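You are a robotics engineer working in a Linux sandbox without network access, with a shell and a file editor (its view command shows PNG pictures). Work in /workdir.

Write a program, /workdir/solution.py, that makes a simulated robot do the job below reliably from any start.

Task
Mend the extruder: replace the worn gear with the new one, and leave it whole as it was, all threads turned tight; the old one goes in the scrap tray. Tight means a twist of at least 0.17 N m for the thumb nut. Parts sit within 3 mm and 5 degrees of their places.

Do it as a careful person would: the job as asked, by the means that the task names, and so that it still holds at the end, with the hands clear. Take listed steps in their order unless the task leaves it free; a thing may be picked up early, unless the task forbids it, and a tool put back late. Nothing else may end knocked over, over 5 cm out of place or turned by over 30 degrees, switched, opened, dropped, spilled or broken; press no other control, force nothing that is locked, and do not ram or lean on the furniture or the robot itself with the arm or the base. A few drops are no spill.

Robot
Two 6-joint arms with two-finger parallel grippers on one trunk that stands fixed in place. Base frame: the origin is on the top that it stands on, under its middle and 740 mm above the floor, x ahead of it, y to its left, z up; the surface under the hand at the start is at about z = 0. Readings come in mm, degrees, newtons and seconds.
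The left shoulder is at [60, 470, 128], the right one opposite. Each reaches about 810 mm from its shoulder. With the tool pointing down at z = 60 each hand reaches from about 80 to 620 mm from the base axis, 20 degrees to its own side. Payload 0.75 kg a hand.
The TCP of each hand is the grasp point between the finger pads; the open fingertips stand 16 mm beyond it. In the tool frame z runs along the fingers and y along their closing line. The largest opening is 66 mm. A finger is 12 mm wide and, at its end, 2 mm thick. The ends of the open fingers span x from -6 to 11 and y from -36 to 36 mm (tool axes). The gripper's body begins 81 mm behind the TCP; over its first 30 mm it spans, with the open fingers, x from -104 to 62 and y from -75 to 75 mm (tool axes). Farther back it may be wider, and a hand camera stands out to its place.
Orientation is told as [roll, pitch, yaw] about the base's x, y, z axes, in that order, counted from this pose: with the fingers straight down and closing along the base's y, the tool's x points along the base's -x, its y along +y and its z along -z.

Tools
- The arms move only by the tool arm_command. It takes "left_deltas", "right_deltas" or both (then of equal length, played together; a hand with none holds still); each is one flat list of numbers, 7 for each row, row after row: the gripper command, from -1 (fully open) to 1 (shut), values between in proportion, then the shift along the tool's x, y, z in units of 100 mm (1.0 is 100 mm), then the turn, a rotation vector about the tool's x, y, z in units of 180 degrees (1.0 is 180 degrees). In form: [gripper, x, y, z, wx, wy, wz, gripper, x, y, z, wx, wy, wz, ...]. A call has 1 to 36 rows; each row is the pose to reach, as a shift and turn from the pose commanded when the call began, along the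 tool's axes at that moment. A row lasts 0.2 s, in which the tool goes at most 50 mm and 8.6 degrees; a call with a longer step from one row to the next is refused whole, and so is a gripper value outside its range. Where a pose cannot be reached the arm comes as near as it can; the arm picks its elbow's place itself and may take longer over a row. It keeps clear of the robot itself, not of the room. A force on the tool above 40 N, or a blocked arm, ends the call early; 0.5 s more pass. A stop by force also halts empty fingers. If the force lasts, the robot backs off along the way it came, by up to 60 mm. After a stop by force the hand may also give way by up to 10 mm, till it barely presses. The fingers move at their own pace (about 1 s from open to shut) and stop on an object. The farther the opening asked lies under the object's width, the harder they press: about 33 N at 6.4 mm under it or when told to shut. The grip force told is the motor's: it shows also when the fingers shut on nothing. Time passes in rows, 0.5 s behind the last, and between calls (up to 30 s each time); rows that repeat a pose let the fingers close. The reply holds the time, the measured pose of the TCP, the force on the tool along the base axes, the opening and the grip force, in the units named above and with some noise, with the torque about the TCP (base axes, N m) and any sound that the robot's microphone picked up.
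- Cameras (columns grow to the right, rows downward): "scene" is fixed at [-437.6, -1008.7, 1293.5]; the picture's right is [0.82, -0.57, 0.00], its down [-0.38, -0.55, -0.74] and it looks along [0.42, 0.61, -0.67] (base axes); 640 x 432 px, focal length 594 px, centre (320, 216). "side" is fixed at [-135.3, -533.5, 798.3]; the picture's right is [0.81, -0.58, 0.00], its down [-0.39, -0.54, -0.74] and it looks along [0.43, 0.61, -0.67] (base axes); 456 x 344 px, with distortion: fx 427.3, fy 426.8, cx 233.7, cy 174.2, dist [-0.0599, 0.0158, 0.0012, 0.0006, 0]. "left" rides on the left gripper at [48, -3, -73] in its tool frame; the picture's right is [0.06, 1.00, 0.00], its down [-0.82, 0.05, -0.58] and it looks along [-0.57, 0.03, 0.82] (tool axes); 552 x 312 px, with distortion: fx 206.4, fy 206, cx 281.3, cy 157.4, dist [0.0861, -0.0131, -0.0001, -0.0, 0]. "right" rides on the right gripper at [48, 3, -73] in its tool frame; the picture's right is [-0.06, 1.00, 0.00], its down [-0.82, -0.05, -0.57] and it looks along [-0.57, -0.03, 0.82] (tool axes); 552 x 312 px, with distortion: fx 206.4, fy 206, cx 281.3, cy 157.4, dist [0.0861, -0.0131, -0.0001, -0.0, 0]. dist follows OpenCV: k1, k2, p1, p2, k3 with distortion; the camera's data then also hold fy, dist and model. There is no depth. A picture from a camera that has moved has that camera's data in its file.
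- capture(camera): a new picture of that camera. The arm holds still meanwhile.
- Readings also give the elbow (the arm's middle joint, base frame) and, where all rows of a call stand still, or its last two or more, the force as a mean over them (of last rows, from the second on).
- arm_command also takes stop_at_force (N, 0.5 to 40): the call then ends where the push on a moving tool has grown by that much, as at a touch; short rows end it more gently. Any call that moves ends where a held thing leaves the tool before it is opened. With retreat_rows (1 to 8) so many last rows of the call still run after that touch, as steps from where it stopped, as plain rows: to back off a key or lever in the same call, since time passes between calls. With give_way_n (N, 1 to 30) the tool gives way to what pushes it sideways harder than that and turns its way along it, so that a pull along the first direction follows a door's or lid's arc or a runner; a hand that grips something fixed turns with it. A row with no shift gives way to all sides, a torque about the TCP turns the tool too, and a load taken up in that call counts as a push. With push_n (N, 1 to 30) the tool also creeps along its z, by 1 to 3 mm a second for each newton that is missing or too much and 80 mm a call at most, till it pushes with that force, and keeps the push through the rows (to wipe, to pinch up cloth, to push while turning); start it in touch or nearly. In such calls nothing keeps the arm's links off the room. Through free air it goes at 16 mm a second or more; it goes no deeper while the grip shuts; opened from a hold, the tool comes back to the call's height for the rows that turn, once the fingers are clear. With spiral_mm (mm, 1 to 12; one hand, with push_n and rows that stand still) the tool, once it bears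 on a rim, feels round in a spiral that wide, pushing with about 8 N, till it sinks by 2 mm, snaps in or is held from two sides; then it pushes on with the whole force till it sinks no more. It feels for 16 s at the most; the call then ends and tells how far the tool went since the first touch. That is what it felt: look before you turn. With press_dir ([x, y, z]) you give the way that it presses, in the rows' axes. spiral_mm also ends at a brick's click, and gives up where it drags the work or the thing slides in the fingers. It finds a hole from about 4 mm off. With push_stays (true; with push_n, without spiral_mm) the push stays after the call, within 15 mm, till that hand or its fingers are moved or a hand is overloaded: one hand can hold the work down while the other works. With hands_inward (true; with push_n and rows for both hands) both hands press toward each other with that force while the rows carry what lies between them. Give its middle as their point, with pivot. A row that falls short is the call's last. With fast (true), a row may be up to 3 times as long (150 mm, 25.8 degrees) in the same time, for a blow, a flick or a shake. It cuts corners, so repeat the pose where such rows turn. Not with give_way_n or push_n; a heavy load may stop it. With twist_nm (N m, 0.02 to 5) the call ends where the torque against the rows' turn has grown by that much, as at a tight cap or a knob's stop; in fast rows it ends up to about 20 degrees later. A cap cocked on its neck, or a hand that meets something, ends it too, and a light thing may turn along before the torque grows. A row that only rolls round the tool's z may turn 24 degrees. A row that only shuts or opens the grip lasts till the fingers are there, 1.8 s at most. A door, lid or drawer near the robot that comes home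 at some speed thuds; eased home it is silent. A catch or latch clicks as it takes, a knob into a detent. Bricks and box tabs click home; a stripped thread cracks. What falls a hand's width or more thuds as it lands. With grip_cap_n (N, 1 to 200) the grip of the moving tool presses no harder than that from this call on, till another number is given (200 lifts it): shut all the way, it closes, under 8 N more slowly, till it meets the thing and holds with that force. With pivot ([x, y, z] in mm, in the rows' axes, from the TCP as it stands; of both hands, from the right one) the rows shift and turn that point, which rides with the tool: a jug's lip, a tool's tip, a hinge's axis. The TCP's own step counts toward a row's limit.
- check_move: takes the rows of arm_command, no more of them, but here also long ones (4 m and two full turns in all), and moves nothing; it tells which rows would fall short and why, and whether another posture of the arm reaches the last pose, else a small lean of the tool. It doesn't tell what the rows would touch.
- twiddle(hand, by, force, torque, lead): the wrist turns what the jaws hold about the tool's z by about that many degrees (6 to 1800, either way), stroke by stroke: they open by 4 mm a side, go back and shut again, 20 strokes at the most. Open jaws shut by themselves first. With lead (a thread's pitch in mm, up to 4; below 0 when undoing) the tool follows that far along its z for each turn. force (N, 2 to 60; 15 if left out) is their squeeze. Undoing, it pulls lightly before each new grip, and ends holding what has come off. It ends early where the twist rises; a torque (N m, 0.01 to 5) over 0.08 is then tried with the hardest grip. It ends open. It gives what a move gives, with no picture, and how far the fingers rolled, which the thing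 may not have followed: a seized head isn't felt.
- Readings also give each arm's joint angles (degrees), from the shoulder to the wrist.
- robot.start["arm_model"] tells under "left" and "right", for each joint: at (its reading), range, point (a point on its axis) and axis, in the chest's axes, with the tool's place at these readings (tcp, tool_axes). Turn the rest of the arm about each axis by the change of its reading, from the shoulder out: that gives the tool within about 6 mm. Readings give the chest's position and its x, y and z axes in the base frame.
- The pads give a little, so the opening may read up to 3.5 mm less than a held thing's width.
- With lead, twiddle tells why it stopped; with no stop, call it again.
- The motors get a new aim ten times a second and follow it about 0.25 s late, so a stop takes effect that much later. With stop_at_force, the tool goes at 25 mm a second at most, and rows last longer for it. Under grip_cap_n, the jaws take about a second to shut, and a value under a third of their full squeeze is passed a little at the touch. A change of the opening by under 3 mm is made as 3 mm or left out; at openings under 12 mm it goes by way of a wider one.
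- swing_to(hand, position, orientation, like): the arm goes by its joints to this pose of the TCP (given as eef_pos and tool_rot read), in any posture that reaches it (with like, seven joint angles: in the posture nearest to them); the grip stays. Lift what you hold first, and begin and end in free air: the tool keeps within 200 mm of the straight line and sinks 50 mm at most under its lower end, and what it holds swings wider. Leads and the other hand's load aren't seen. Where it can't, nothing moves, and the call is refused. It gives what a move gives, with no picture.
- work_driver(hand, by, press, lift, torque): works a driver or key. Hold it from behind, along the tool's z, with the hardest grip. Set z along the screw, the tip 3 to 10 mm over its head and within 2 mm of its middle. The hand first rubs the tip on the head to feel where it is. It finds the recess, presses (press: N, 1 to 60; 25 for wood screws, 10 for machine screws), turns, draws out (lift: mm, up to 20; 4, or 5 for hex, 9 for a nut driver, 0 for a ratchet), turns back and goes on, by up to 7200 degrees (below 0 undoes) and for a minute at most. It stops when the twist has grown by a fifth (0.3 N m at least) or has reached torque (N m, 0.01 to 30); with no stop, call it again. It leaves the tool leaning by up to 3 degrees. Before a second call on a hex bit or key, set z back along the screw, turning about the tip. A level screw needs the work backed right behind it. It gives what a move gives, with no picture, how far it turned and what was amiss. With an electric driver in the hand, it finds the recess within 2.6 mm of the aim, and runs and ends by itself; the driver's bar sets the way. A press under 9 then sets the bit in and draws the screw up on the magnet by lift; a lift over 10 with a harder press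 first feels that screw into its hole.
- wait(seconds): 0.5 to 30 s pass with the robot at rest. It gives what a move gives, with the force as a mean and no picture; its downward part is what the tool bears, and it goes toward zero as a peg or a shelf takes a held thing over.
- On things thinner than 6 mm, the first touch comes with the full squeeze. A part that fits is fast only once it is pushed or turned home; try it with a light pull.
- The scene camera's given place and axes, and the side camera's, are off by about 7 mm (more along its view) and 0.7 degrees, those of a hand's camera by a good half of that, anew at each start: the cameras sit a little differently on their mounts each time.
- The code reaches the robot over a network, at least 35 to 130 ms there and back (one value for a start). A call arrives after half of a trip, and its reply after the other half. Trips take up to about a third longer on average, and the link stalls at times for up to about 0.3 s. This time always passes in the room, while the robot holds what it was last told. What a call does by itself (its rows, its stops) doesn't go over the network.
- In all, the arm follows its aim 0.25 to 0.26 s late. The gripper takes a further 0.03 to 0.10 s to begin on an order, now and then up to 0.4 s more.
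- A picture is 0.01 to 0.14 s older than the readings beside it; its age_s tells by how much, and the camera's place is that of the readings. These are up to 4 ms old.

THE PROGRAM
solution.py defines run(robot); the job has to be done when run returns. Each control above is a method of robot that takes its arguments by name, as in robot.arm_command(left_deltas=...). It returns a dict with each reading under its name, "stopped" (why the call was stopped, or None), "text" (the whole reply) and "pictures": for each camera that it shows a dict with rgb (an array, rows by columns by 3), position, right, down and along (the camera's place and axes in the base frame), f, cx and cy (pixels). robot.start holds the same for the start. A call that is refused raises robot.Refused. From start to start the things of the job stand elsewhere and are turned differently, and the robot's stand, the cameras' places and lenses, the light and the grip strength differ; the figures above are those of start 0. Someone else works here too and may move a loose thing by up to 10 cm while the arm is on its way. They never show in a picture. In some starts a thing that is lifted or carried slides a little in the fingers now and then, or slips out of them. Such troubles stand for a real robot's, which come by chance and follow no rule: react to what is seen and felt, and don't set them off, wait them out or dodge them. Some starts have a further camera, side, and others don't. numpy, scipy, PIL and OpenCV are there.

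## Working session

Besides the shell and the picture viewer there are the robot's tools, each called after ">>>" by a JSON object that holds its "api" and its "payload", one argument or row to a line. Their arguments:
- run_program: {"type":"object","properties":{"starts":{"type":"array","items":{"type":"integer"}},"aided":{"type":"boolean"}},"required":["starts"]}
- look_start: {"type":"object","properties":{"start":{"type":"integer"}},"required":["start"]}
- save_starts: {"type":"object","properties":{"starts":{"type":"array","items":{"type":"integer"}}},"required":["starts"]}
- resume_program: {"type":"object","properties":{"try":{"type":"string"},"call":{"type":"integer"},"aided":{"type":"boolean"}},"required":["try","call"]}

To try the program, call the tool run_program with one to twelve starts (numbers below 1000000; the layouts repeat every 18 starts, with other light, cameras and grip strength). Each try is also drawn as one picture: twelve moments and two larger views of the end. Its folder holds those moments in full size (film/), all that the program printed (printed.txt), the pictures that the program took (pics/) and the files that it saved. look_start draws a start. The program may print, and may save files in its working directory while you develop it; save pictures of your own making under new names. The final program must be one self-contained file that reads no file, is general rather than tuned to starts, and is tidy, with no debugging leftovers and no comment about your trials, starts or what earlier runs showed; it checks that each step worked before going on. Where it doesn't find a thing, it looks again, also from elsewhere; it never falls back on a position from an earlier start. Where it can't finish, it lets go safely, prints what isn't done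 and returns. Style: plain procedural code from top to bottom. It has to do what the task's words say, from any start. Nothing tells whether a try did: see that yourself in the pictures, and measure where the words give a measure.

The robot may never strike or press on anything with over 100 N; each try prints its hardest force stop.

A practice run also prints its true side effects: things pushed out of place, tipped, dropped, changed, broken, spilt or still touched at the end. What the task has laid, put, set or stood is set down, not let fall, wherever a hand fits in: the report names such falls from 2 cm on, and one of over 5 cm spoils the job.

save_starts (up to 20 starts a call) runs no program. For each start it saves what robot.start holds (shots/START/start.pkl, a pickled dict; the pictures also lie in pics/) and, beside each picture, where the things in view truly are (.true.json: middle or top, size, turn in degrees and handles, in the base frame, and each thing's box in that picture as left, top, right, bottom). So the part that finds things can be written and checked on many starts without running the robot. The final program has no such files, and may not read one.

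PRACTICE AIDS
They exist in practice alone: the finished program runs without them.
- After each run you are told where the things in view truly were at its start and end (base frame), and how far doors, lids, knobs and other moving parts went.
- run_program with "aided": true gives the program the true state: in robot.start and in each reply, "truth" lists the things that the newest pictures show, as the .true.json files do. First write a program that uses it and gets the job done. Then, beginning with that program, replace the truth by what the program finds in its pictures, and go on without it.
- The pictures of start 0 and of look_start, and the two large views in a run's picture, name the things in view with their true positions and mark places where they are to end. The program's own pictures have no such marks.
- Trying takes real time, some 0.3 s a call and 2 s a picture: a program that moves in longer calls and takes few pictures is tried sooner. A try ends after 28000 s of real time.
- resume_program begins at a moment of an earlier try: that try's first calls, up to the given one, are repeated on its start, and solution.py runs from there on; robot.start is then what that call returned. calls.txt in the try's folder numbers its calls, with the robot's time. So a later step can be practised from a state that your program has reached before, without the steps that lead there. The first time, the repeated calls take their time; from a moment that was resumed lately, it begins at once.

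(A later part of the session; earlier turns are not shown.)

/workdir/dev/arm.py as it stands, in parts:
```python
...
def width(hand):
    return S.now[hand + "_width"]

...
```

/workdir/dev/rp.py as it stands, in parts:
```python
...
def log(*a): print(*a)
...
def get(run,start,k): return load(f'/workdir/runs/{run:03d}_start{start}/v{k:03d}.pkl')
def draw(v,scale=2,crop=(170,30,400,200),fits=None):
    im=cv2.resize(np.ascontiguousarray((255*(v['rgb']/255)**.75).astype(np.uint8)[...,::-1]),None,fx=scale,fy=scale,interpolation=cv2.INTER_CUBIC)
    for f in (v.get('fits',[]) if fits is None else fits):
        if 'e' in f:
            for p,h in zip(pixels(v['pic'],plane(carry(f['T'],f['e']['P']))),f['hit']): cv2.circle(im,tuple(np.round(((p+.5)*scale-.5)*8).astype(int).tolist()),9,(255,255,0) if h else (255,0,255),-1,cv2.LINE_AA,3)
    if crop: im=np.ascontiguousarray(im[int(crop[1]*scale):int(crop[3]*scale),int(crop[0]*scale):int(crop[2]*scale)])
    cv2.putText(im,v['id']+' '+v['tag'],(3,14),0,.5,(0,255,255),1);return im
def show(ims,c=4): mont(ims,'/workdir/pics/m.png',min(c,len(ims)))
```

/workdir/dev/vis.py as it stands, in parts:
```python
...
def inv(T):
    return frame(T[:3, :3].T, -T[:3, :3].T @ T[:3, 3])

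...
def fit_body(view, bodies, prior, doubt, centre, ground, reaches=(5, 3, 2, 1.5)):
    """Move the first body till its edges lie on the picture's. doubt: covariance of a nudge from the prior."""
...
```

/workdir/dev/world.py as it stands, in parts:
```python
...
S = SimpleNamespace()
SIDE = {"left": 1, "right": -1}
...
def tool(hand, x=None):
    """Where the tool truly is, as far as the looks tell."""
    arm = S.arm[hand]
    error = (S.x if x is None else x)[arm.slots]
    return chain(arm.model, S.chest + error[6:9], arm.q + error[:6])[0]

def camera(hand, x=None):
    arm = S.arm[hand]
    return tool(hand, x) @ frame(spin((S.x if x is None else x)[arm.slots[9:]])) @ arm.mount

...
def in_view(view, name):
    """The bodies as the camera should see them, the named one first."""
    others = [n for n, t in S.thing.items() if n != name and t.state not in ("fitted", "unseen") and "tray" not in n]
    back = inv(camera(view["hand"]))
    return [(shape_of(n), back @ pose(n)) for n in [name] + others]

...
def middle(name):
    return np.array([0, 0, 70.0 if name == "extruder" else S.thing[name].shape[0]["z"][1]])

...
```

```bash
cd /workdir; sed -n '189,210p;466,515p' runs/019_start14/log.txt | cut -c1-200; ls runs/019_start14/film
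```

```text
== take_off_nutB 288.0
289.3 r [152.3 -78.9  54.9] F [ 1.7  1.3 -4.7] Mz -0.03 q6 -13 w 64.0   
291.3 r [153.9 -82.1 128.9] F [ 0.4  1.1 -6.4] Mz -0.01 q6 -14 w 64.0   
293.5 r [-14.   -0.8 128.2] F [ -8.  -14.3  -4.6] Mz -0.03 q6 -47 w 64.0   
  v25 extruder ok good 0.96 n 183 sur 1.8 d [ 1.3 -0.9 -0.1  0.3 -0.1 -1.3]
295.2 r [-15.3   0.2 108.5] F [3.9 7.1 4.5] Mz 0.02 q6 -46 w 64.0   
  v26 extruder ok good 0.97 n 223 sur 0.9 d [0.1 0.  0.2 0.1 0.  0. ]
296.6 r [-15.7   0.2 104.9] F [3.4 6.2 3.3] Mz -0.03 q6 -46 w 64.0   
  v27 extruder ok good 0.97 n 232 sur 1.1 d [-0.2 -0.  -0.   0.  -0.  -0. ]
298.6 r [-15.8  -0.3  86.8] F [1.7 2.6 4.6] Mz -0.01 q6 -45 w 64.0   
  v28 extruder ok good 0.94 n 200 sur 1.3 d [ 0.   0.1 -0.1  0.1  0.   0. ]
300.1 r [-16.   -0.6  81.5] F [1.8 1.6 4.6] Mz 0.02 q6 -46 w 64.0   
301.7 r [-15.8  -0.4  80. ] F [1.7 2.2 6.3] Mz 0.0 q6 -46 w 51.1   
305.1 r [-14.8  -1.2  96.5] F [ 0.4  0.2 -8.9] Mz -0.09 q6 -46 w 51.1   
   lifted 16.484595941308612 of 25
306.7 r [-13.6  -2.1 110.3] F [-1.7 -1.5 -6. ] Mz -0.02 q6 -46 w 51.1   
  v29 cover ok good 0.92 n 187 sur 1.6 d [ 0.  -0.1  1.  -0.2  0.4  0.3]
   spot cover [ 172.5 -185. ] wrist -8.459024081461564 clear 30.0 cost 193.42921515712314
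309.5 r [-11.2  -3.8 129. ] F [ -5.6 -11.9  -6. ] Mz -0.03 q6 -46 w 51.1   
312.2 r [  99.9 -143.5  131. ] F [-0.8 -1.9 -1.9] Mz 0.03 q6 2 w 0.0  stopped in row 8 (right hand): the held thing left the tool; the commanded pose is now the measured one ['heard: thud', 'stopped i
!! the cover slipped out of the fingers
== take_off_cover 312.2
== put_on_lever 562.8
563.8 r [ 44.7 -19.8 115.8] F [-0.7 -0.7 -5.8] Mz 0.01 q6 41 w 66.1   
564.9 r [ 47.3 -21.9 126.3] F [-5.  -8.1 -4.7] Mz -0.01 q6 41 w 66.1   
567.1 r [ 102.6 -142.3  125.8] F [3.8 9.9 1.6] Mz 0.01 q6 2 w 66.1   
568.7 r [ 101.4 -142.6   69.8] F [1.7 1.4 4.9] Mz -0.05 q6 2 w 66.1   
  v68 cover ok good 1.00 n 109 sur 0.4 d [-5.7 -4.7 -0.2 -0.  -0.   0.1]
570.7 r [  94.8 -141.5   25. ] F [0.8 2.3 4.4] Mz 0.05 q6 2 w 66.1   
  v69 cover ok good 0.98 n 175 sur 1.0 d [-0.   0.2 -0.1  0.  -0.1  0. ]
572.1 r [  93.4 -143.4   19.3] F [0.9 1.9 4.3] Mz -0.07 q6 3 w 66.1   
  v70 cover ok good 0.97 n 183 sur 0.5 d [ 0.  -0.  -0.2  0.  -0.  -0. ]
573.8 r [  93.3 -143.     4. ] F [2.6 3.  5.6] Mz -0.08 q6 3 w 66.1   
  v71 cover ok good 0.96 n 213 sur 0.8 d [-0.1  0.1 -0.  -0.  -0.  -0. ]
575.2 r [  93.  -142.6    1. ] F [0.2 0.5 4.6] Mz -0.06 q6 3 w 66.1   
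576.9 r [  92.2 -142.5    0.6] F [-0.8 -0.6  4. ] Mz -0.02 q6 3 w 50.8   
578.9 r [  98.3 -146.3    5.6] F [-1.  -0.1 -8.2] Mz 0.05 q6 3 w 50.8   
   lifted 4.973969138468888 of 8
580.5 r [  98.  -146.3   20.3] F [-0.2 -0.9 -8.2] Mz 0.1 q6 2 w 50.8   
  v72 cover ok good 0.95 n 202 sur 0.7 d [ 0.6 -0.   0.3 -0.1  0.6  0. ]
583.0 r [ 100.9 -148.8  124.8] F [-0.3  0.5 -7.6] Mz -0.03 q6 2 w 50.8   
585.2 r [-15.   -2.  124.3] F [ -7.6 -14.6  -3.9] Mz -0.01 q6 -46 w 50.8   
  v73 cover ok good 0.86 n 179 sur 0.6 d [ 0.  -0.  -0.1  0.2  0.1 -0. ]
  v73 extruder ok good 0.84 n 51 sur 0.5 d [-0.3  0.3 -0.2  0.   0.   0. ]
586.7 r [-18.    0.2 111.5] F [0.8 3.1 4.6] Mz -0.03 q6 -46 w 50.8   
587.9 r [-16.8  -0.5 106.5] F [0.8 2.4 3.7] Mz 0.02 q6 -46 w 50.8   
589.1 r [-16.6  -0.4 103.7] F [ 5.7 11.2  2.2] Mz -0.03 q6 -46 w 50.8   
590.3 r [-16.5  -0.5 103.8] F [ 0.3  3.1 -1.8] Mz -0.01 q6 -46 w 50.8   
591.5 r [-16.3   0.8 103.9] F [ 4.7  9.9 -1.4] Mz -0.04 q6 -46 w 50.8   
  v74 cover ok good 0.92 n 190 sur 0.3 d [-0.   0.   0.  -0.1 -0.1  0. ]
  v74 extruder ok good 0.80 n 45 sur 1.5 d [ 0.   0.3 -0.2 -0.   0.   0. ]
593.0 r [-15.7   0.   99.6] F [ 8.  14.6  1.2] Mz 0.0 q6 -46 w 50.8   
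594.2 r [-15.8   0.3  99.9] F [ 6.8 12.4 -1.5] Mz -0.07 q6 -46 w 50.8   
595.4 r [-15.8  -0.  100.4] F [ 6.1 11.  -0.3] Mz -0.02 q6 -46 w 50.8   
596.6 r [-15.9   0.  100.8] F [ 1.   2.  -4.3] Mz 0.0 q6 -46 w 50.8   
597.8 r [-17.5   0.5 100.9] F [ 6.1 12.9 -0.8] Mz 0.05 q6 -45 w 50.8   
599.0 r [-15.5  -0.4 101.3] F [-0.5 -1.7 -4.2] Mz -0.03 q6 -46 w 50.8   
600.1 r [-16.8   0.2 101.5] F [ 5.7  9.5 -2.1] Mz 0.01 q6 -46 w 50.8   
601.3 r [-15.5  -0.6  99.7] F [ 7.2 12.5 -1.6] Mz -0.02 q6 -46 w 50.8   
602.5 r [-17.   -0.4  99.4] F [ 5.9 10.8  3.5] Mz 0.0 q6 -46 w 50.8   
   at [-0.4 -0.4 18.7]
603.7 r [-17.   -0.2  97.3] F [4.6 9.3 3.1] Mz 0.03 q6 -46 w 50.8   
   at [-0.3 -0.2 16.6]
604.9 r [-16.4  -0.4  94.3] F [4.2 9.4 2.4] Mz -0.01 q6 -46 w 50.8   
   at [ 0.2 -0.4 13.6]
606.1 r [-15.2  -1.   94.1] F [-3.3 -7.   0.9] Mz -0.06 q6 -46 w 50.8   
   at [ 1.4 -1.  13.4]
607.3 r [-16.3   0.   93.1] F [-0.7 -1.5  1.9] Mz 0.02 q6 -45 w 44.1   
!! the cover slipped out of the fingers
608.5 r [-17.2   0.4  92.8] F [2.  4.8 3.5] Mz -0.01 q6 -45 w 64.0   
609.8 r [-15.4  -1.5  67.1] F [0.8 2.8 5.3] Mz 0.03 q6 -45 w 64.0   
  v75 cover NO good 0.00 n 0 sur 0.0 d [-0. -0. -0.  0.  0.  0.]
00_0s.png
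01_32s.png
02_55s.png
03_94s.png
04_123s.png
05_176s.png
06_222s.png
07_305s.png
08_379s.png
09_521s.png
10_610s.png
11_692s.png
```

View /workdir/runs/019_start14/film.png

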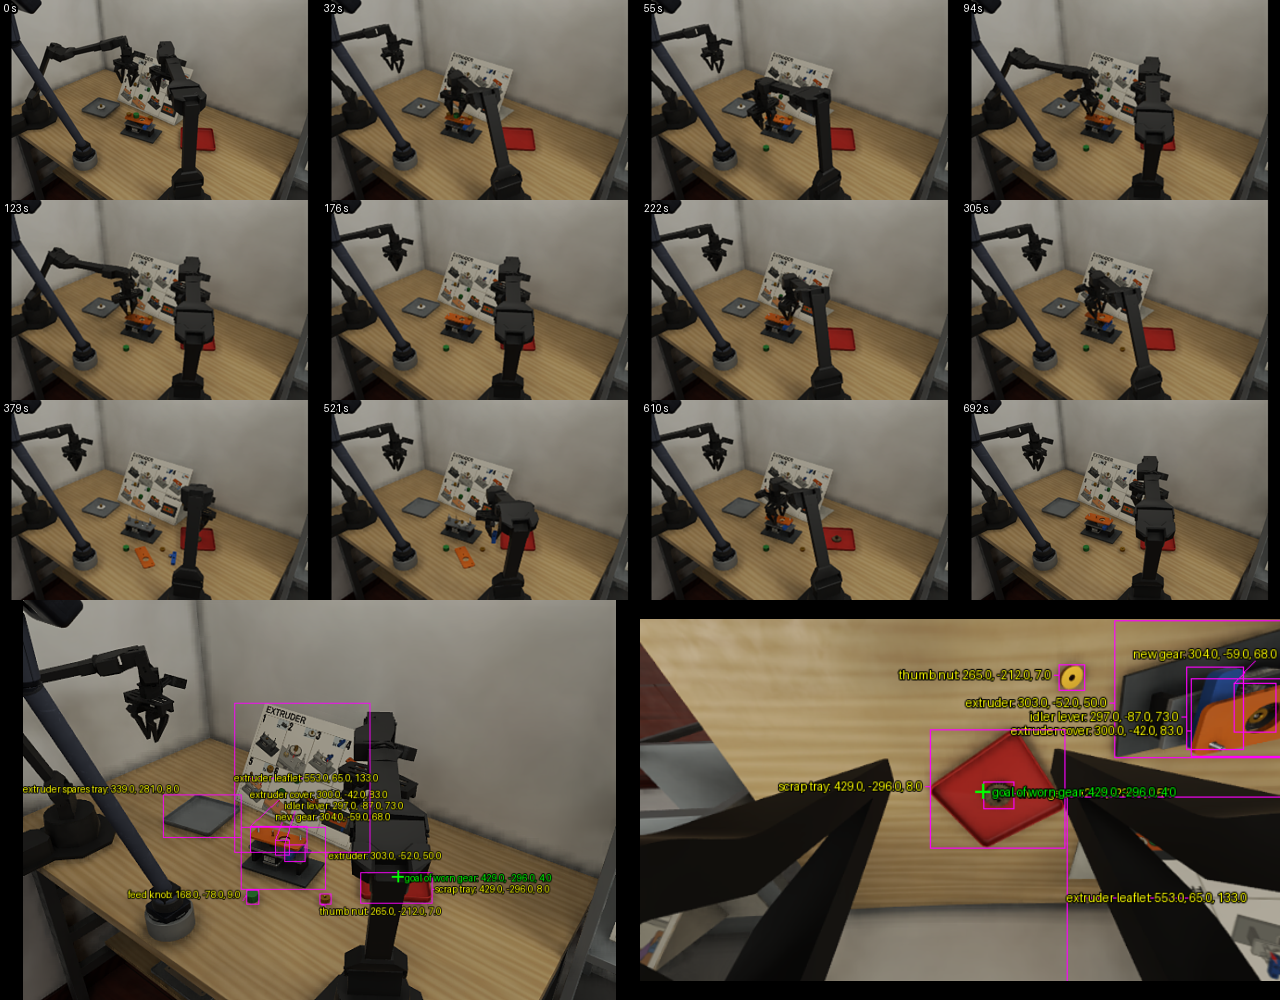

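```bash
cd /workdir; sed -n '100,122p' runs/019_start14/log.txt | cut -c1-250; grep -c . runs/019_start14/log.txt; grep -h "left the tool\|heard" runs/019_start*/log.txt | cut -c1-60,150-300 | head -40
```

```text
136.8 l [-65.    2.4  94.6] F [  4.6 -10.5   3.3] Mz 0.02 q6 -128 w 22.0   
140.0 l [-64.   -1.1  95.1] F [-1.3  0.3  0.5] Mz 0.0 q6 141 w 22.0   
141.0 l [-65.    0.3  95.8] F [-5.8 12.1 -2.9] Mz 0.01 q6 141 w 36.0   
144.2 l [-64.5   1.7  94.7] F [ 0.9 -2.7  1. ] Mz -0.03 q6 -128 w 36.0   
145.1 l [-65.2   2.2  94.6] F [-3.4  5.  -0.1] Mz -0.01 q6 -128 w 22.0   
148.3 l [-64.2  -1.2  94.9] F [-1.3  0.1  0.5] Mz -0.03 q6 141 w 22.0   
149.3 l [-65.3   0.3  95.5] F [-3.8  6.4 -1.3] Mz 0.04 q6 141 w 36.0   
152.5 l [-65.4   1.4  95.4] F [-1.5  2.8 -0.8] Mz 0.0 q6 -128 w 36.0   
153.5 l [-65.1   2.1  94.8] F [-3.1  6.4 -0.1] Mz 0.0 q6 -128 w 22.0   
156.7 l [-64.5  -1.3  95.2] F [-4.4  5.9  0.6] Mz -0.01 q6 141 w 22.0   
157.7 l [-64.9   1.4  95.4] F [ 4.2 -7.9  2.8] Mz -0.02 q6 141 w 36.0   
160.9 l [-65.5   2.6  95.7] F [ 1.2 -2.2  1.9] Mz 0.0 q6 -128 w 36.0   
161.8 l [-65.3   2.2  95.6] F [-2.2  5.7  0.2] Mz -0.01 q6 -128 w 22.0   
165.1 l [-64.5  -1.3  95.8] F [-2.4  3.9 -2.3] Mz 0.0 q6 141 w 22.0   
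167.2 l [-66.2   0.6 105.5] F [-3.6  6.  -5.4] Mz -0.02 q6 141 w 22.0   
   lifted 9.697025180242349 of 10
168.8 l [-65.7   0.5 120.1] F [-3.2  6.1 -5.5] Mz -0.02 q6 141 w 22.0   
  v17 nut A ok good 0.84 n 31 sur 1.6 d [ 2.1 -0.2  0.3  0.  -0.5  0. ]
   spot nut A [347.5 115. ] wrist 20.997400573915513 clear 30.0 cost 127.8714719731355
171.1 l [-66.5   1.1 132.6] F [-4.7  9.8 -6.1] Mz -0.06 q6 141 w 22.0   
173.6 l [-112.2   46.3  126.8] F [-5.6 10.6 -3.8] Mz 0.04 q6 79 w 0.0  stopped in row 8 (left hand): the held thing left the tool; the commanded pose is now the measured one ['stopped in row 8 (left hand): the held thing left the tool; the commanded 
!! the nut A slipped out of the fingers
== take_off_nutA 173.6
593
35.7 l [-26.2   0.7 104.1] F [ 1.2 -3.3 -5.3] Mz 0.04 q6 -78
981.0 l [-25.2  -0.5  93.5] F [-2.4  3.3 13.8] Mz 0.0 q6 -80
36.6 l [-24.9  -0.1 112.4] F [ 1.9 -2.1 -6.4] Mz -0.01 q6 15
987.8 l [-25.2   0.4  92.1] F [-2.8  8.3 14.5] Mz 0.01 q6 15
34.7 l [-26.9  -0.9 102.8] F [ 0.  -0.8 -5.4] Mz 0.01 q6 87 
36.9 r [-23.2  -1.8 106.1] F [-4.5 -9.9 -4.6] Mz -0.02 q6 44
173.6 l [-112.2   46.3  126.8] F [-5.6 10.6 -3.8] Mz 0.04 q6 is now the measured one ['stopped in row 8 (left hand): the held thing left the tool; the commanded pose is now the measured one']
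176.4 l [-379.7   38.   250. ] F [ 6.6 -5.3  3.5] Mz 0.03 q6
312.2 r [  99.9 -143.5  131. ] F [-0.8 -1.9 -1.9] Mz 0.03 q6 is now the measured one ['heard: thud', 'stopped in row 8 (right hand): the held thing left the tool; the commanded pose is now the measured one']
32.9 l [-27.1  -0.8 103.8] F [-3.4  4.7 -4.8] Mz 0.02 q6 66 
681.3 l [ -5.2 -11.7 163.8] F [-7.8 13.4 -6.3] Mz 0.03 q6 68 now the measured one ['stopped in row 3 (left hand): the held thing left the tool; the commanded pose is now the measured one']
33.4 l [-24.3  -2.3 104.4] F [-1.4  2.1 -4.8] Mz -0.03 q6 -1
686.2 l [-57.2   4.   95.9] F [-1.3  2.7 -1.6] Mz -0.03 q6 6e commanded pose is now the measured one ['stopped in row 4 (left hand): the held thing left the tool; the commanded pose is now the measured one']
34.9 l [-25.2  -0.3 101.9] F [ 1.4 -1.  -7.5] Mz 0.0 q6 57 w
986.4 l [-24.9   0.5  92.7] F [-3.7  2.7 15.9] Mz -0.01 q6 5
41.6 l [-27.    0.9 103.2] F [ 2.  -4.2 -6.3] Mz -0.04 q6 -7
986.6 l [-24.8  -0.2  94.6] F [-1.3  4.9 13.7] Mz -0.02 q6 -
35.9 l [-25.9  -3.2 103. ] F [-1.1  1.9 -4.9] Mz -0.01 q6 18
959.0 l [-25.5  -0.1  97.3] F [-0.3  0.  15.9] Mz -0.02 q6 1
34.6 l [-26.3  -0.4 102.2] F [ 1.3 -3.  -8.3] Mz 0.05 q6 58 
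1037.5 l [-25.7  -0.6  92.8] F [-0.9  2.3 16. ] Mz -0.06 q6 
```

```bash
cd /workdir; cat > dev/t17.py <<'E'
from rp import *
import re,sys
names=sys.argv[1].split(',')
for s in (0,1,2,3,5,7,11,14,15,17):
    L=open(f'/workdir/runs/019_start{s}/log.txt').read()
    for k,name in re.findall(r'v(\d+) (knob|nut A|nut B|cover|lever|worn gear|new gear) ',L):
        if name not in names: continue
        v=get(19,s,int(k));part=S.thing[name]
        if part.state not in SIDE: continue
        hand=part.state;back=inv(camera(hand))@tool(hand)
        A=np.kron(np.eye(2),part.hold[:3,:3]);C=A.T@np.diag(np.square([3,0.4,5,0.4,3,0.7]))@A
        f=fit_body(v,in_view(v,name),back@part.hold,C,middle(name),'table',(8,5,3,2,1.5))
        h=inv(back)@f['T']
        if 'doubt' not in f: continue
        sd=np.sqrt(np.diag(A@f['doubt']@A.T))
        print(s,k,name,'was',part.hold[:3,3],'now',h[:3,3],'tilt',np.degrees(h[:2,2]),'sd',sd[[0,2,4]],round(f['good'],2),f['count'],width(hand))
E
cd dev; python3 t17.py "nut A"
```

```text
0 15 nut A was [ 0.    0.   20.74] now [ 0.54  0.01 19.8 ] tilt [1.2 0. ] sd [0.63 1.13 1.84] 0.83 30 22.3
0 16 nut A was [ 0.13  0.04 20.44] now [ 0.35  0.03 20.02] tilt [1.37 0.05] sd [1.3  1.71 2.67] 0.61 22 22.3
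0 85 nut A was [-0.46  0.   20.3 ] now [-0.14 -0.05 18.22] tilt [0.42 0.02] sd [0.65 1.15 1.75] 1.0 38 22.3
0 86 nut A was [-1.36  0.02 19.91] now [-0.48 -0.02 18.64] tilt [1.2  0.07] sd [0.71 1.15 1.85] 0.89 32 22.3
0 87 nut A was [-1.27 -0.01 19.81] now [-0.25  0.07 18.42] tilt [0.46 0.1 ] sd [0.72 1.24 1.85] 0.91 31 22.3
1 15 nut A was [ 0.   0.  20.3] now [ 1.45 -0.01 19.2 ] tilt [0.91 0.02] sd [0.62 1.12 1.9 ] 0.78 28 22.4
1 16 nut A was [ 0.85  0.01 20.17] now [ 1.26 -0.03 19.36] tilt [1.31 0.  ] sd [0.62 1.15 1.87] 0.89 32 22.4
1 82 nut A was [-0.44  0.   20.92] now [-0.17 -0.01 20.5 ] tilt [0.69 0.09] sd [0.66 1.12 1.79] 0.95 35 22.7
1 83 nut A was [-0.37  0.01 20.85] now [-0.31 -0.05 20.7 ] tilt [0.67 0.09] sd [0.67 1.13 1.79] 0.97 36 22.7
1 84 nut A was [-0.38 -0.04 20.83] now [-0.05 -0.1  20.33] tilt [0.55 0.06] sd [0.71 1.3  1.89] 0.97 33 22.7
2 15 nut A was [ 0.    0.   22.92] now [ 0.15  0.   20.77] tilt [ 0.09 -0.05] sd [0.69 1.14 1.69] 0.89 32 22.2
2 16 nut A was [-1.11  0.07 22.43] now [-0.16  0.08 21.15] tilt [-0.05 -0.02] sd [0.6  0.89 1.02] 0.95 35 22.2
2 82 nut A was [-0.21  0.   20.5 ] now [ 0.1  -0.03 20.11] tilt [ 0.5  -0.01] sd [0.68 1.09 1.68] 1.0 36 22.2
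2 83 nut A was [-0.12 -0.01 20.44] now [ 0.16 -0.09 19.95] tilt [ 0.97 -0.03] sd [0.71 1.16 1.79] 0.81 29 22.2
2 84 nut A was [-0.08 -0.09 20.33] now [-0.03 -0.07 20.22] tilt [ 0.72 -0.06] sd [0.76 1.25 1.85] 0.88 30 22.2
3 15 nut A was [ 0.    0.   21.45] now [ 0.61 -0.12 19.45] tilt [-1.72 -0.02] sd [0.71 1.13 1.36] 0.84 32 22.2
3 16 nut A was [-0.87 -0.06 21.17] now [-0.66 -0.06 20.77] tilt [0.05 0.  ] sd [0.7  1.05 1.11] 1.0 36 22.2
3 82 nut A was [-0.26  0.   20.75] now [-0.29 -0.09 19.24] tilt [ 0.22 -0.12] sd [0.62 0.92 0.9 ] 1.0 37 22.2
3 83 nut A was [-1.11 -0.03 20.41] now [ 0.58 -0.09 18.27] tilt [-1.15 -0.09] sd [0.58 0.88 0.82] 1.0 38 22.2
3 84 nut A was [-0.93 -0.03 20.1 ] now [ 0.84 -0.1  17.92] tilt [-1.39 -0.11] sd [0.6  0.92 0.79] 1.0 35 22.2
5 15 nut A was [ 0.    0.   22.87] now [-0.68  0.02 22.34] tilt [ 0.33 -0.06] sd [0.68 1.18 1.74] 0.91 32 22.1
5 16 nut A was [-0.89  0.05 22.64] now [-1.    0.06 22.79] tilt [-0.06 -0.09] sd [0.67 1.16 1.72] 1.0 35 22.1
5 82 nut A was [-0.04  0.   20.26] now [ 0.3   0.06 20.13] tilt [-0.02 -0.08] sd [0.68 1.15 1.69] 1.0 37 22.1
5 83 nut A was [ 0.19  0.07 20.26] now [ 0.1   0.1  20.45] tilt [-0.27 -0.06] sd [0.71 1.18 1.7 ] 0.97 36 22.1
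5 84 nut A was [ 0.17  0.09 20.33] now [ 0.57 -0.02 19.82] tilt [-0.34 -0.06] sd [0.78 1.36 1.85] 1.0 33 22.1
7 15 nut A was [ 0.    0.   21.84] now [ 0.63 -0.17 20.51] tilt [-1.17 -0.05] sd [0.61 0.92 0.91] 0.92 34 22.1
7 16 nut A was [-0.37 -0.12 21.65] now [-0.25 -0.22 21.15] tilt [ 0.35 -0.05] sd [0.59 0.9  0.77] 0.78 29 22.1
7 82 nut A was [-0.28  0.   21.36] now [ 0.12 -0.14 20.43] tilt [0.68 0.  ] sd [0.57 0.82 0.75] 1.0 37 22.1
7 83 nut A was [-0.37 -0.1  21.1 ] now [ 1.01 -0.21 19.53] tilt [-0.07 -0.01] sd [0.71 1.12 1.5 ] 0.89 32 22.1
7 84 nut A was [-0.12 -0.17 20.83] now [ 0.64 -0.17 19.89] tilt [ 0.57 -0.02] sd [0.71 1.1  1.24] 0.76 28 22.1
11 15 nut A was [ 0.    0.   21.55] now [ 0.34 -0.2  20.19] tilt [-0.56  0.02] sd [0.68 1.04 1.26] 0.86 31 22.1
11 16 nut A was [-0.56 -0.14 21.24] now [-0.34 -0.19 20.71] tilt [0.41 0.02] sd [0.58 0.86 0.81] 1.0 37 22.1
14 17 nut A was [ 0.    0.   20.92] now [-2.26 -0.21 20.69] tilt [ 0.62 -0.  ] sd [0.72 1.15 1.65] 0.84 31 22.0
15 15 nut A was [ 0.    0.   20.32] now [ 0.41  0.01 19.36] tilt [ 0.88 -0.03] sd [0.62 1.11 1.82] 0.86 31 22.4
15 16 nut A was [ 0.    0.06 20.  ] now [ 0.32  0.   19.39] tilt [ 1.44 -0.03] sd [0.61 1.1  1.83] 0.86 31 22.4
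15 75 nut A was [ 0.03  0.   20.72] now [ 0.56 -0.11 24.43] tilt [0.76 0.03] sd [0.71 1.3  2.13] 0.89 32 22.7
15 76 nut A was [ 2.61 -0.26 21.38] now [ 1.14 -0.24 23.65] tilt [0.28 0.02] sd [0.7  1.33 2.08] 0.97 35 22.7
15 77 nut A was [ 2.52 -0.35 21.67] now [ 1.51 -0.32 23.19] tilt [-0.41  0.04] sd [0.71 1.41 2.06] 1.0 33 22.7
15 79 nut A was [ 2.43 -0.39 21.88] now [ 1.19 -0.14 24.52] tilt [-2.13  0.04] sd [0.81 1.65 2.79] 0.89 16 22.2
15 80 nut A was [ 2.25 -0.31 21.95] now [ 1.29 -0.17 24.9 ] tilt [-2.15  0.04] sd [0.94 1.97 2.77] 0.67 14 22.2
17 15 nut A was [ 0.    0.   21.09] now [ 0.94 -0.02 19.35] tilt [ 1.82 -0.01] sd [0.79 1.32 1.97] 0.88 30 22.1
17 16 nut A was [-0.11  0.03 20.97] now [ 0.18 -0.04 20.4 ] tilt [1.4  0.01] sd [0.94 1.45 2.06] 0.88 30 22.1
17 82 nut A was [ 0.02  0.   20.12] now [ 0.74 -0.06 18.76] tilt [-0.24 -0.08] sd [0.79 1.28 1.7 ] 0.84 32 22.8
17 83 nut A was [-0.15 -0.04 19.88] now [ 0.42 -0.01 19.21] tilt [-0.72 -0.06] sd [0.52 0.79 0.76] 1.0 39 22.8
17 84 nut A was [ 0.01 -0.   19.7 ] now [ 0.67 -0.02 18.95] tilt [-1.14 -0.04] sd [0.58 0.9  0.74] 1.0 35 22.8
```

```bash
cd /workdir/dev; cat > t18.py <<'E'
from rp import *
ims=[]
for s,k in ((0,49),(0,50),(0,53),(1,43),(1,49),(1,52),(1,53),(5,43),(5,47),(5,53),(7,52),(5,58)):
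    v=get(19,s,k); ims.append(draw(v,2,(180,20,380,190),v['old'][:1]))
show(ims)
E
python3 t18.py
```

```text
(no output)
```

View /workdir/pics/m.png

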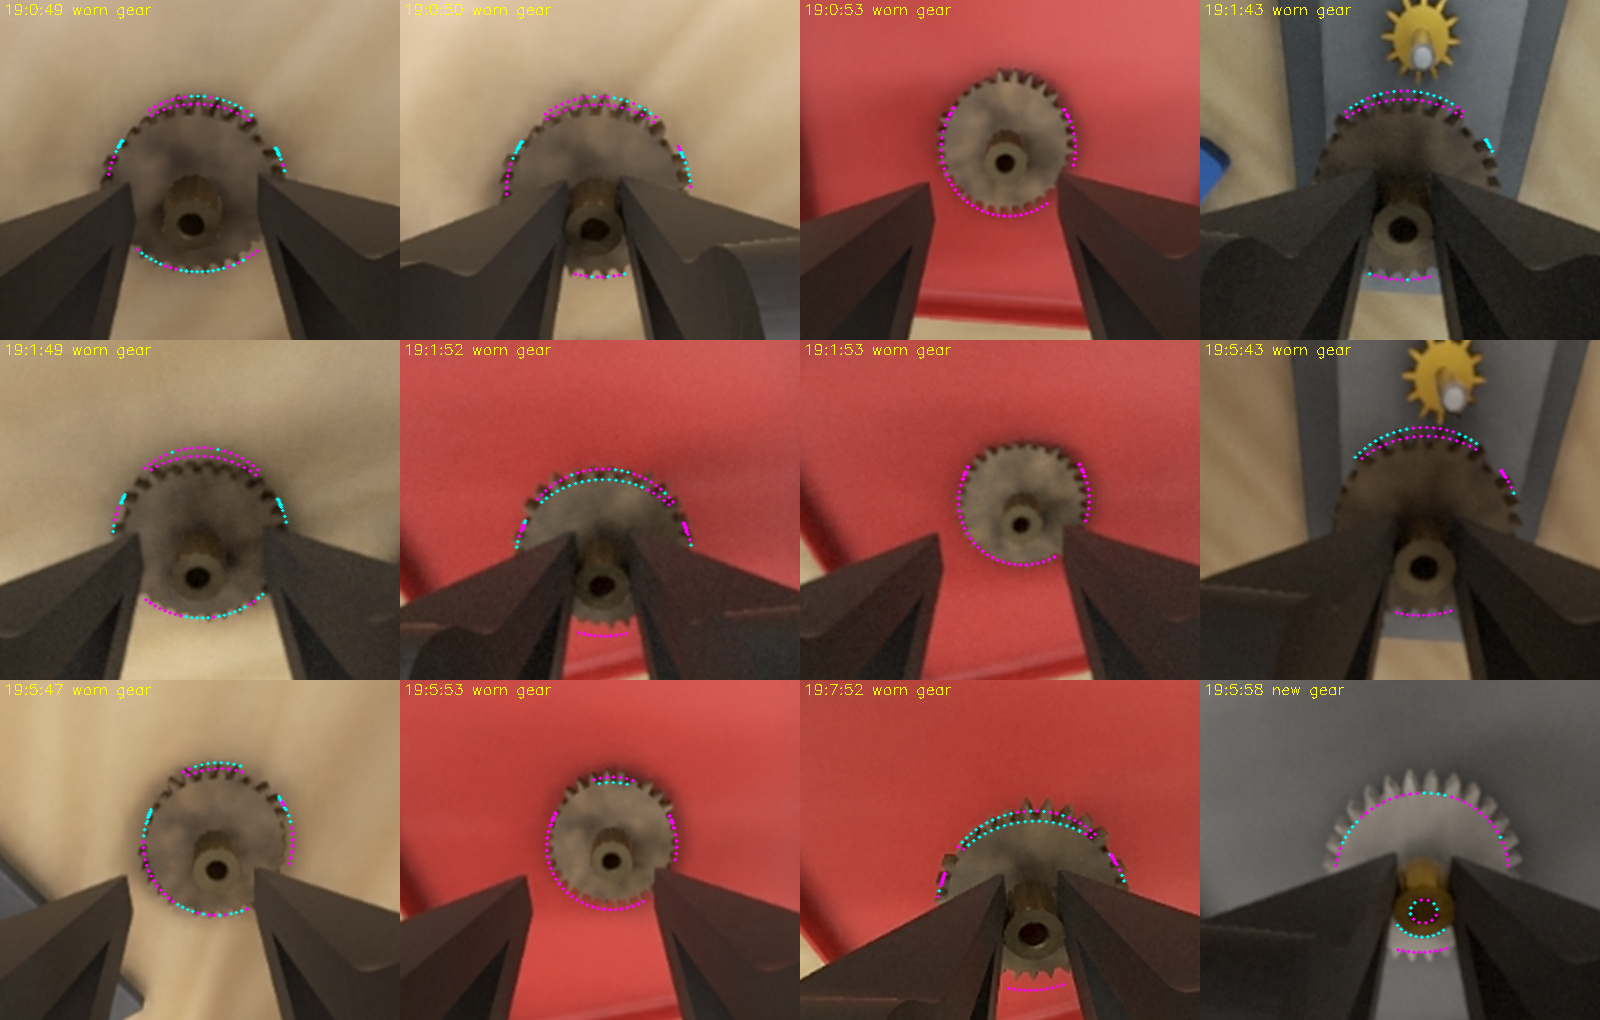

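```bash
cd /workdir; for n in newgear lever cover nutA nutB knob; do for s in 0 1 2 3 5 7 11 14 15 17; do grep -B1 "== put_on_$n" runs/019_start$s/log.txt | head -1 | cut -c1-100; done; done; grep -A62 "== put_on_nutA" runs/019_start3/log.txt | tail -40 | cut -c1-140;
```

```text
  v61 new gear ok good 0.97 n 86 sur 1.0 d [ 0.3  0.4 -0.6  0.  -0.2  0. ]
  v61 new gear ok good 0.99 n 86 sur 1.0 d [-0.4  0.2 -0.4  0.  -0.2 -0. ]
  v61 new gear ok good 0.96 n 90 sur 1.2 d [ 0.4  0.3 -0.9 -0.5  0.7  0. ]
  v61 new gear ok good 0.95 n 77 sur 0.8 d [ 0.2 -0.  -0.8  0.4  0.8 -0. ]
  v61 new gear ok good 0.98 n 86 sur 0.8 d [ 0.3  0.2 -0.4 -0.1 -0.4  0. ]
  v61 new gear ok good 0.95 n 81 sur 0.8 d [ 0.3  0.1 -0.1  0.3  0.6  0. ]
  v55 new gear ok good 0.95 n 83 sur 0.9 d [ 0.4  0.2 -0.5  0.1  0.2  0. ]
  v59 new gear ok good 0.99 n 89 sur 0.6 d [ 0.   0.2 -0.7  0.   0.1  0. ]
  v54 new gear ok good 0.98 n 91 sur 0.8 d [ 0.4  0.  -0.6 -0.3 -0.3  0. ]
  v61 new gear ok good 0.92 n 78 sur 0.9 d [ 0.4  0.  -0.8 -0.   0.3 -0. ]
  v69 lever ok good 0.95 n 70 sur 0.8 d [ 0.3 -0.1  0.7  0.4 -0.5  0.2]
  v69 lever ok good 0.93 n 74 sur 0.8 d [ 0.2 -0.2  0.4 -0.4 -0.4  0.2]
  v69 lever ok good 0.90 n 79 sur 0.9 d [ 0.4 -0.   0.1  0.2 -0.6 -0. ]
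  v69 lever ok good 0.95 n 89 sur 1.1 d [ 0.1 -0.4  0.8  0.5  0.4 -0. ]
  v69 lever ok good 0.91 n 105 sur 1.0 d [ 0.3 -0.   0.7 -1.  -0.6  0.2]
  v69 lever ok good 0.85 n 75 sur 1.1 d [ 0.4  0.1  1.  -0.6  0.1  0.1]
  v67 lever ok good 0.88 n 79 sur 1.2 d [-0.5  0.2  0.3 -0.2 -0.  -0.2]
  v62 lever ok good 0.87 n 97 sur 1.6 d [-0.6 -0.3  0.3 -0.   1.3 -0. ]
  v69 lever ok good 0.85 n 73 sur 0.9 d [ 0.2  0.3  0.9 -0.4  0.2 -0.1]
  v80 cover ok good 0.90 n 137 sur 1.9 d [-0.7 -0.4  0.1  0.2  0.4 -0.5]
  v77 cover ok good 0.93 n 136 sur 0.5 d [ 0.  -0.1  0.8  0.2  0.2 -0. ]
  v77 cover ok good 0.93 n 145 sur 1.2 d [-0.1  0.6  0.1  0.2 -0.1  0.3]
  v77 cover ok good 0.93 n 139 sur 2.2 d [-0.7 -0.8  0.   0.1  0.3 -0.1]
  v77 cover ok good 0.96 n 140 sur 0.9 d [ 0.4 -0.2  0.7  0.2  0.3 -0.1]
  v77 cover ok good 0.97 n 144 sur 1.0 d [0.2 0.4 0.5 0.3 0.2 0.1]
  v70 cover ok good 0.97 n 149 sur 2.2 d [ 0.3  1.1  0.5  0.1  0.1 -0.1]
  v77 cover ok good 0.95 n 146 sur 1.5 d [ 0.3  0.7  0.6  0.5 -0.3  0. ]
  v88 nut A ok good 0.80 n 16 sur 1.1 d [-0.3 -0.4 -0.7  0.1  0.1 -0. ]
  v85 nut A ok good 1.00 n 24 sur 0.4 d [-0.  -0.1  0.7 -0.2  0.2 -0. ]
  v85 nut A ok good 0.86 n 24 sur 0.7 d [-0.3 -0.1  0.9 -0.1 -0.1  0. ]
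  v85 nut A ok good 0.85 n 17 sur 0.4 d [ 0.1  0.1 -0.5 -0.  -0.1  0. ]
  v85 nut A ok good 0.96 n 25 sur 0.7 d [-0.2  0.1  0.9 -0.  -0.   0. ]
  v85 nut A ok good 1.00 n 26 sur 0.9 d [-0.2 -0.4  0.9  0.1  0.1  0. ]
  v96 nut B ok good 1.00 n 30 sur 0.6 d [-0.2 -0.2 -0.1  0.1  0.1 -0. ]
  v93 nut B ok good 1.00 n 22 sur 0.3 d [ 0.1 -0.   0.3  0.2 -0.1 -0. ]
  v93 nut B ok good 0.93 n 25 sur 0.8 d [ 0.2  0.3  0.7  0.4 -0.3 -0. ]
  v93 nut B ok good 0.91 n 29 sur 0.4 d [ 0.1 -0.1  0.4  0.3  0.2 -0. ]
  v93 nut B ok good 1.00 n 21 sur 0.6 d [ 0.  -0.1  1.   0.4 -0.1  0. ]
  v93 nut B ok good 0.88 n 22 sur 1.1 d [-0.3 -0.5 -0.3 -0.  -0.   0. ]
  v110 knob ok good 0.95 n 83 sur 1.4 d [-0.2 -0.6 -0.3  0.1  0.6  0. ]
  v113 knob ok good 0.93 n 77 sur 1.3 d [-0.6 -0.2 -0.5 -0.6  0.1 -0. ]
  v101 knob ok good 0.82 n 79 sur 0.7 d [-0.1 -0.3  0.2  0.7  0.2  0. ]
  v101 knob ok good 0.99 n 76 sur 0.5 d [-0.2 -0.  -0.3  0.2 -0.1  0. ]
  v101 knob ok good 0.78 n 62 sur 1.7 d [-0.7 -0.3 -0.8  0.8 -0.4 -0. ]
  v113 knob ok good 0.78 n 71 sur 1.4 d [-0.7 -0.2 -0.2 -0.3 -0.1 -0. ]
805.8 l [ 43.   17.1 125.3] F [  6.9 -13.6   1.3] Mz 0.03 q6 -76 w 22.2   
  v91 nut B ok good 0.79 n 22 sur 0.7 d [-0.9  0.   0.   0.  -0.4  0. ]
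  v91 extruder ok good 0.84 n 171 sur 1.0 d [ 0.3 -0.5  0.1 -0.1 -0.1 -0.1]
807.4 l [ 40.4  16.6 111.6] F [ 2.  -2.4  3.6] Mz 0.02 q6 -77 w 22.2   
808.6 l [ 42.5  15.6 104.9] F [ 2.3 -2.7  4.5] Mz 0.0 q6 -77 w 22.2   
809.9 l [ 41.9  15.7 104.3] F [ 1.7 -3.4  0.3] Mz 0.02 q6 -77 w 22.2   
811.1 l [ 41.3  16.1 103.5] F [ 4.3 -9.2 -0.2] Mz 0.02 q6 -77 w 22.2   
812.4 l [ 42.   16.  103.3] F [ 4.1 -8.5 -2.2] Mz -0.04 q6 -77 w 22.2   
  v92 nut B ok good 1.00 n 16 sur 0.1 d [ 0.   0.  -0.  -0.   0.1 -0. ]
  v92 extruder ok good 0.84 n 175 sur 1.4 d [-0.1 -0.3 -0.1 -0.1 -0.  -0. ]
814.0 l [ 41.3  16.3 101.5] F [  7.3 -13.6   0.4] Mz 0.03 q6 -77 w 22.2   
815.2 l [ 41.4  16.3 101.6] F [ 2.8 -4.9 -1.1] Mz -0.01 q6 -77 w 22.2   
816.5 l [ 42.4  15.9 100. ] F [  6.8 -11.3   0.4] Mz -0.02 q6 -77 w 22.2   
817.7 l [ 42.3  15.9 100.3] F [  6.5 -10.9  -1.9] Mz 0.01 q6 -77 w 22.2   
819.0 l [ 41.5  15.9 100.4] F [ 1.9 -2.3 -6. ] Mz -0.01 q6 -77 w 22.2   
820.2 l [ 41.6  15.6 100.9] F [ 1.6 -1.8 -5.7] Mz -0.07 q6 -77 w 22.2   
821.5 l [ 42.   15.6 101.8] F [ 0.4 -0.7 -5.9] Mz 0.0 q6 -77 w 22.2   
822.7 l [ 42.   15.7 102. ] F [ 0.6 -0.4 -3.4] Mz -0.04 q6 -77 w 22.2   
824.0 l [ 42.6  15.8 101.1] F [ 4.6 -6.9  2. ] Mz -0.01 q6 -77 w 22.2   
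   at [ 0.5  0.1 10.8]
825.2 l [ 42.6  15.8 100.8] F [-2.1  4.6 -0.2] Mz -0.05 q6 -76 w 22.2   
   at [ 0.5  0.1 10.5]
826.5 l [ 42.5  15.8 100.7] F [0.3 0.5 1.7] Mz 0.03 q6 -77 w 22.2   
   at [ 0.4  0.2 10.4]
827.7 l [41.6 16.2 98.7] F [ 2.3 -2.2  3.8] Mz -0.01 q6 -77 w 22.2   
   at [-0.4  0.6  8.4]
829.0 l [42.  16.9 97.3] F [1.1 0.3 5.9] Mz -0.02 q6 -77 w 22.2   
   at [-0.   1.2  7. ]
831.3 l [42.  16.9 97.3] F [1.  0.9 5.5] Mz 0.0 q6 -77 w 22.2 {'push_n': 2}  
   seat [-0.   1.2  7. ]
832.8 l [42.  16.9 97.3] F [-0.8  0.3 -0.3] Mz 0.01 q6 -77 w 36.2   
835.4 l [40.9 13.1 94.8] F [-0.5  1.2  2.1] Mz 0.03 q6 137 w 36.2   
836.6 l [42.  14.6 95. ] F [ 2.5 -5.6  3. ] Mz -0.02 q6 136 w 36.2   
837.9 l [42.1 16.9 94.8] F [ 3.  -7.1  0.1] Mz 0.02 q6 136 w 36.2   
839.2 l [41.8 16.5 94.7] F [  5.  -10.2   1.5] Mz 0.01 q6 136 w 22.2   
842.8 l [41.8 16.4 94.3] F [ 0.4 -2.2 -0.1] Mz 0.0 q6 -134 w 22.2 {'twist_nm': 0.15}  
843.9 l [41.9 16.5 94.3] F [ 0.6 -0.4 -1.9] Mz 0.03 q6 -134 w 36.2   
847.2 l [41.3 16.8 93.7] F [ 1.3 -3.6 -0.4] Mz 0.0 q6 135 w 36.2   
848.5 l [41.7 16.8 93.7] F [ 3.7 -8.1  1.8] Mz -0.01 q6 136 w 22.2   
852.1 l [41.3 16.7 93.3] F [ 0.1 -0.8 -0.2] Mz 0.04 q6 -134 w 22.2 {'twist_nm': 0.15}  
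```

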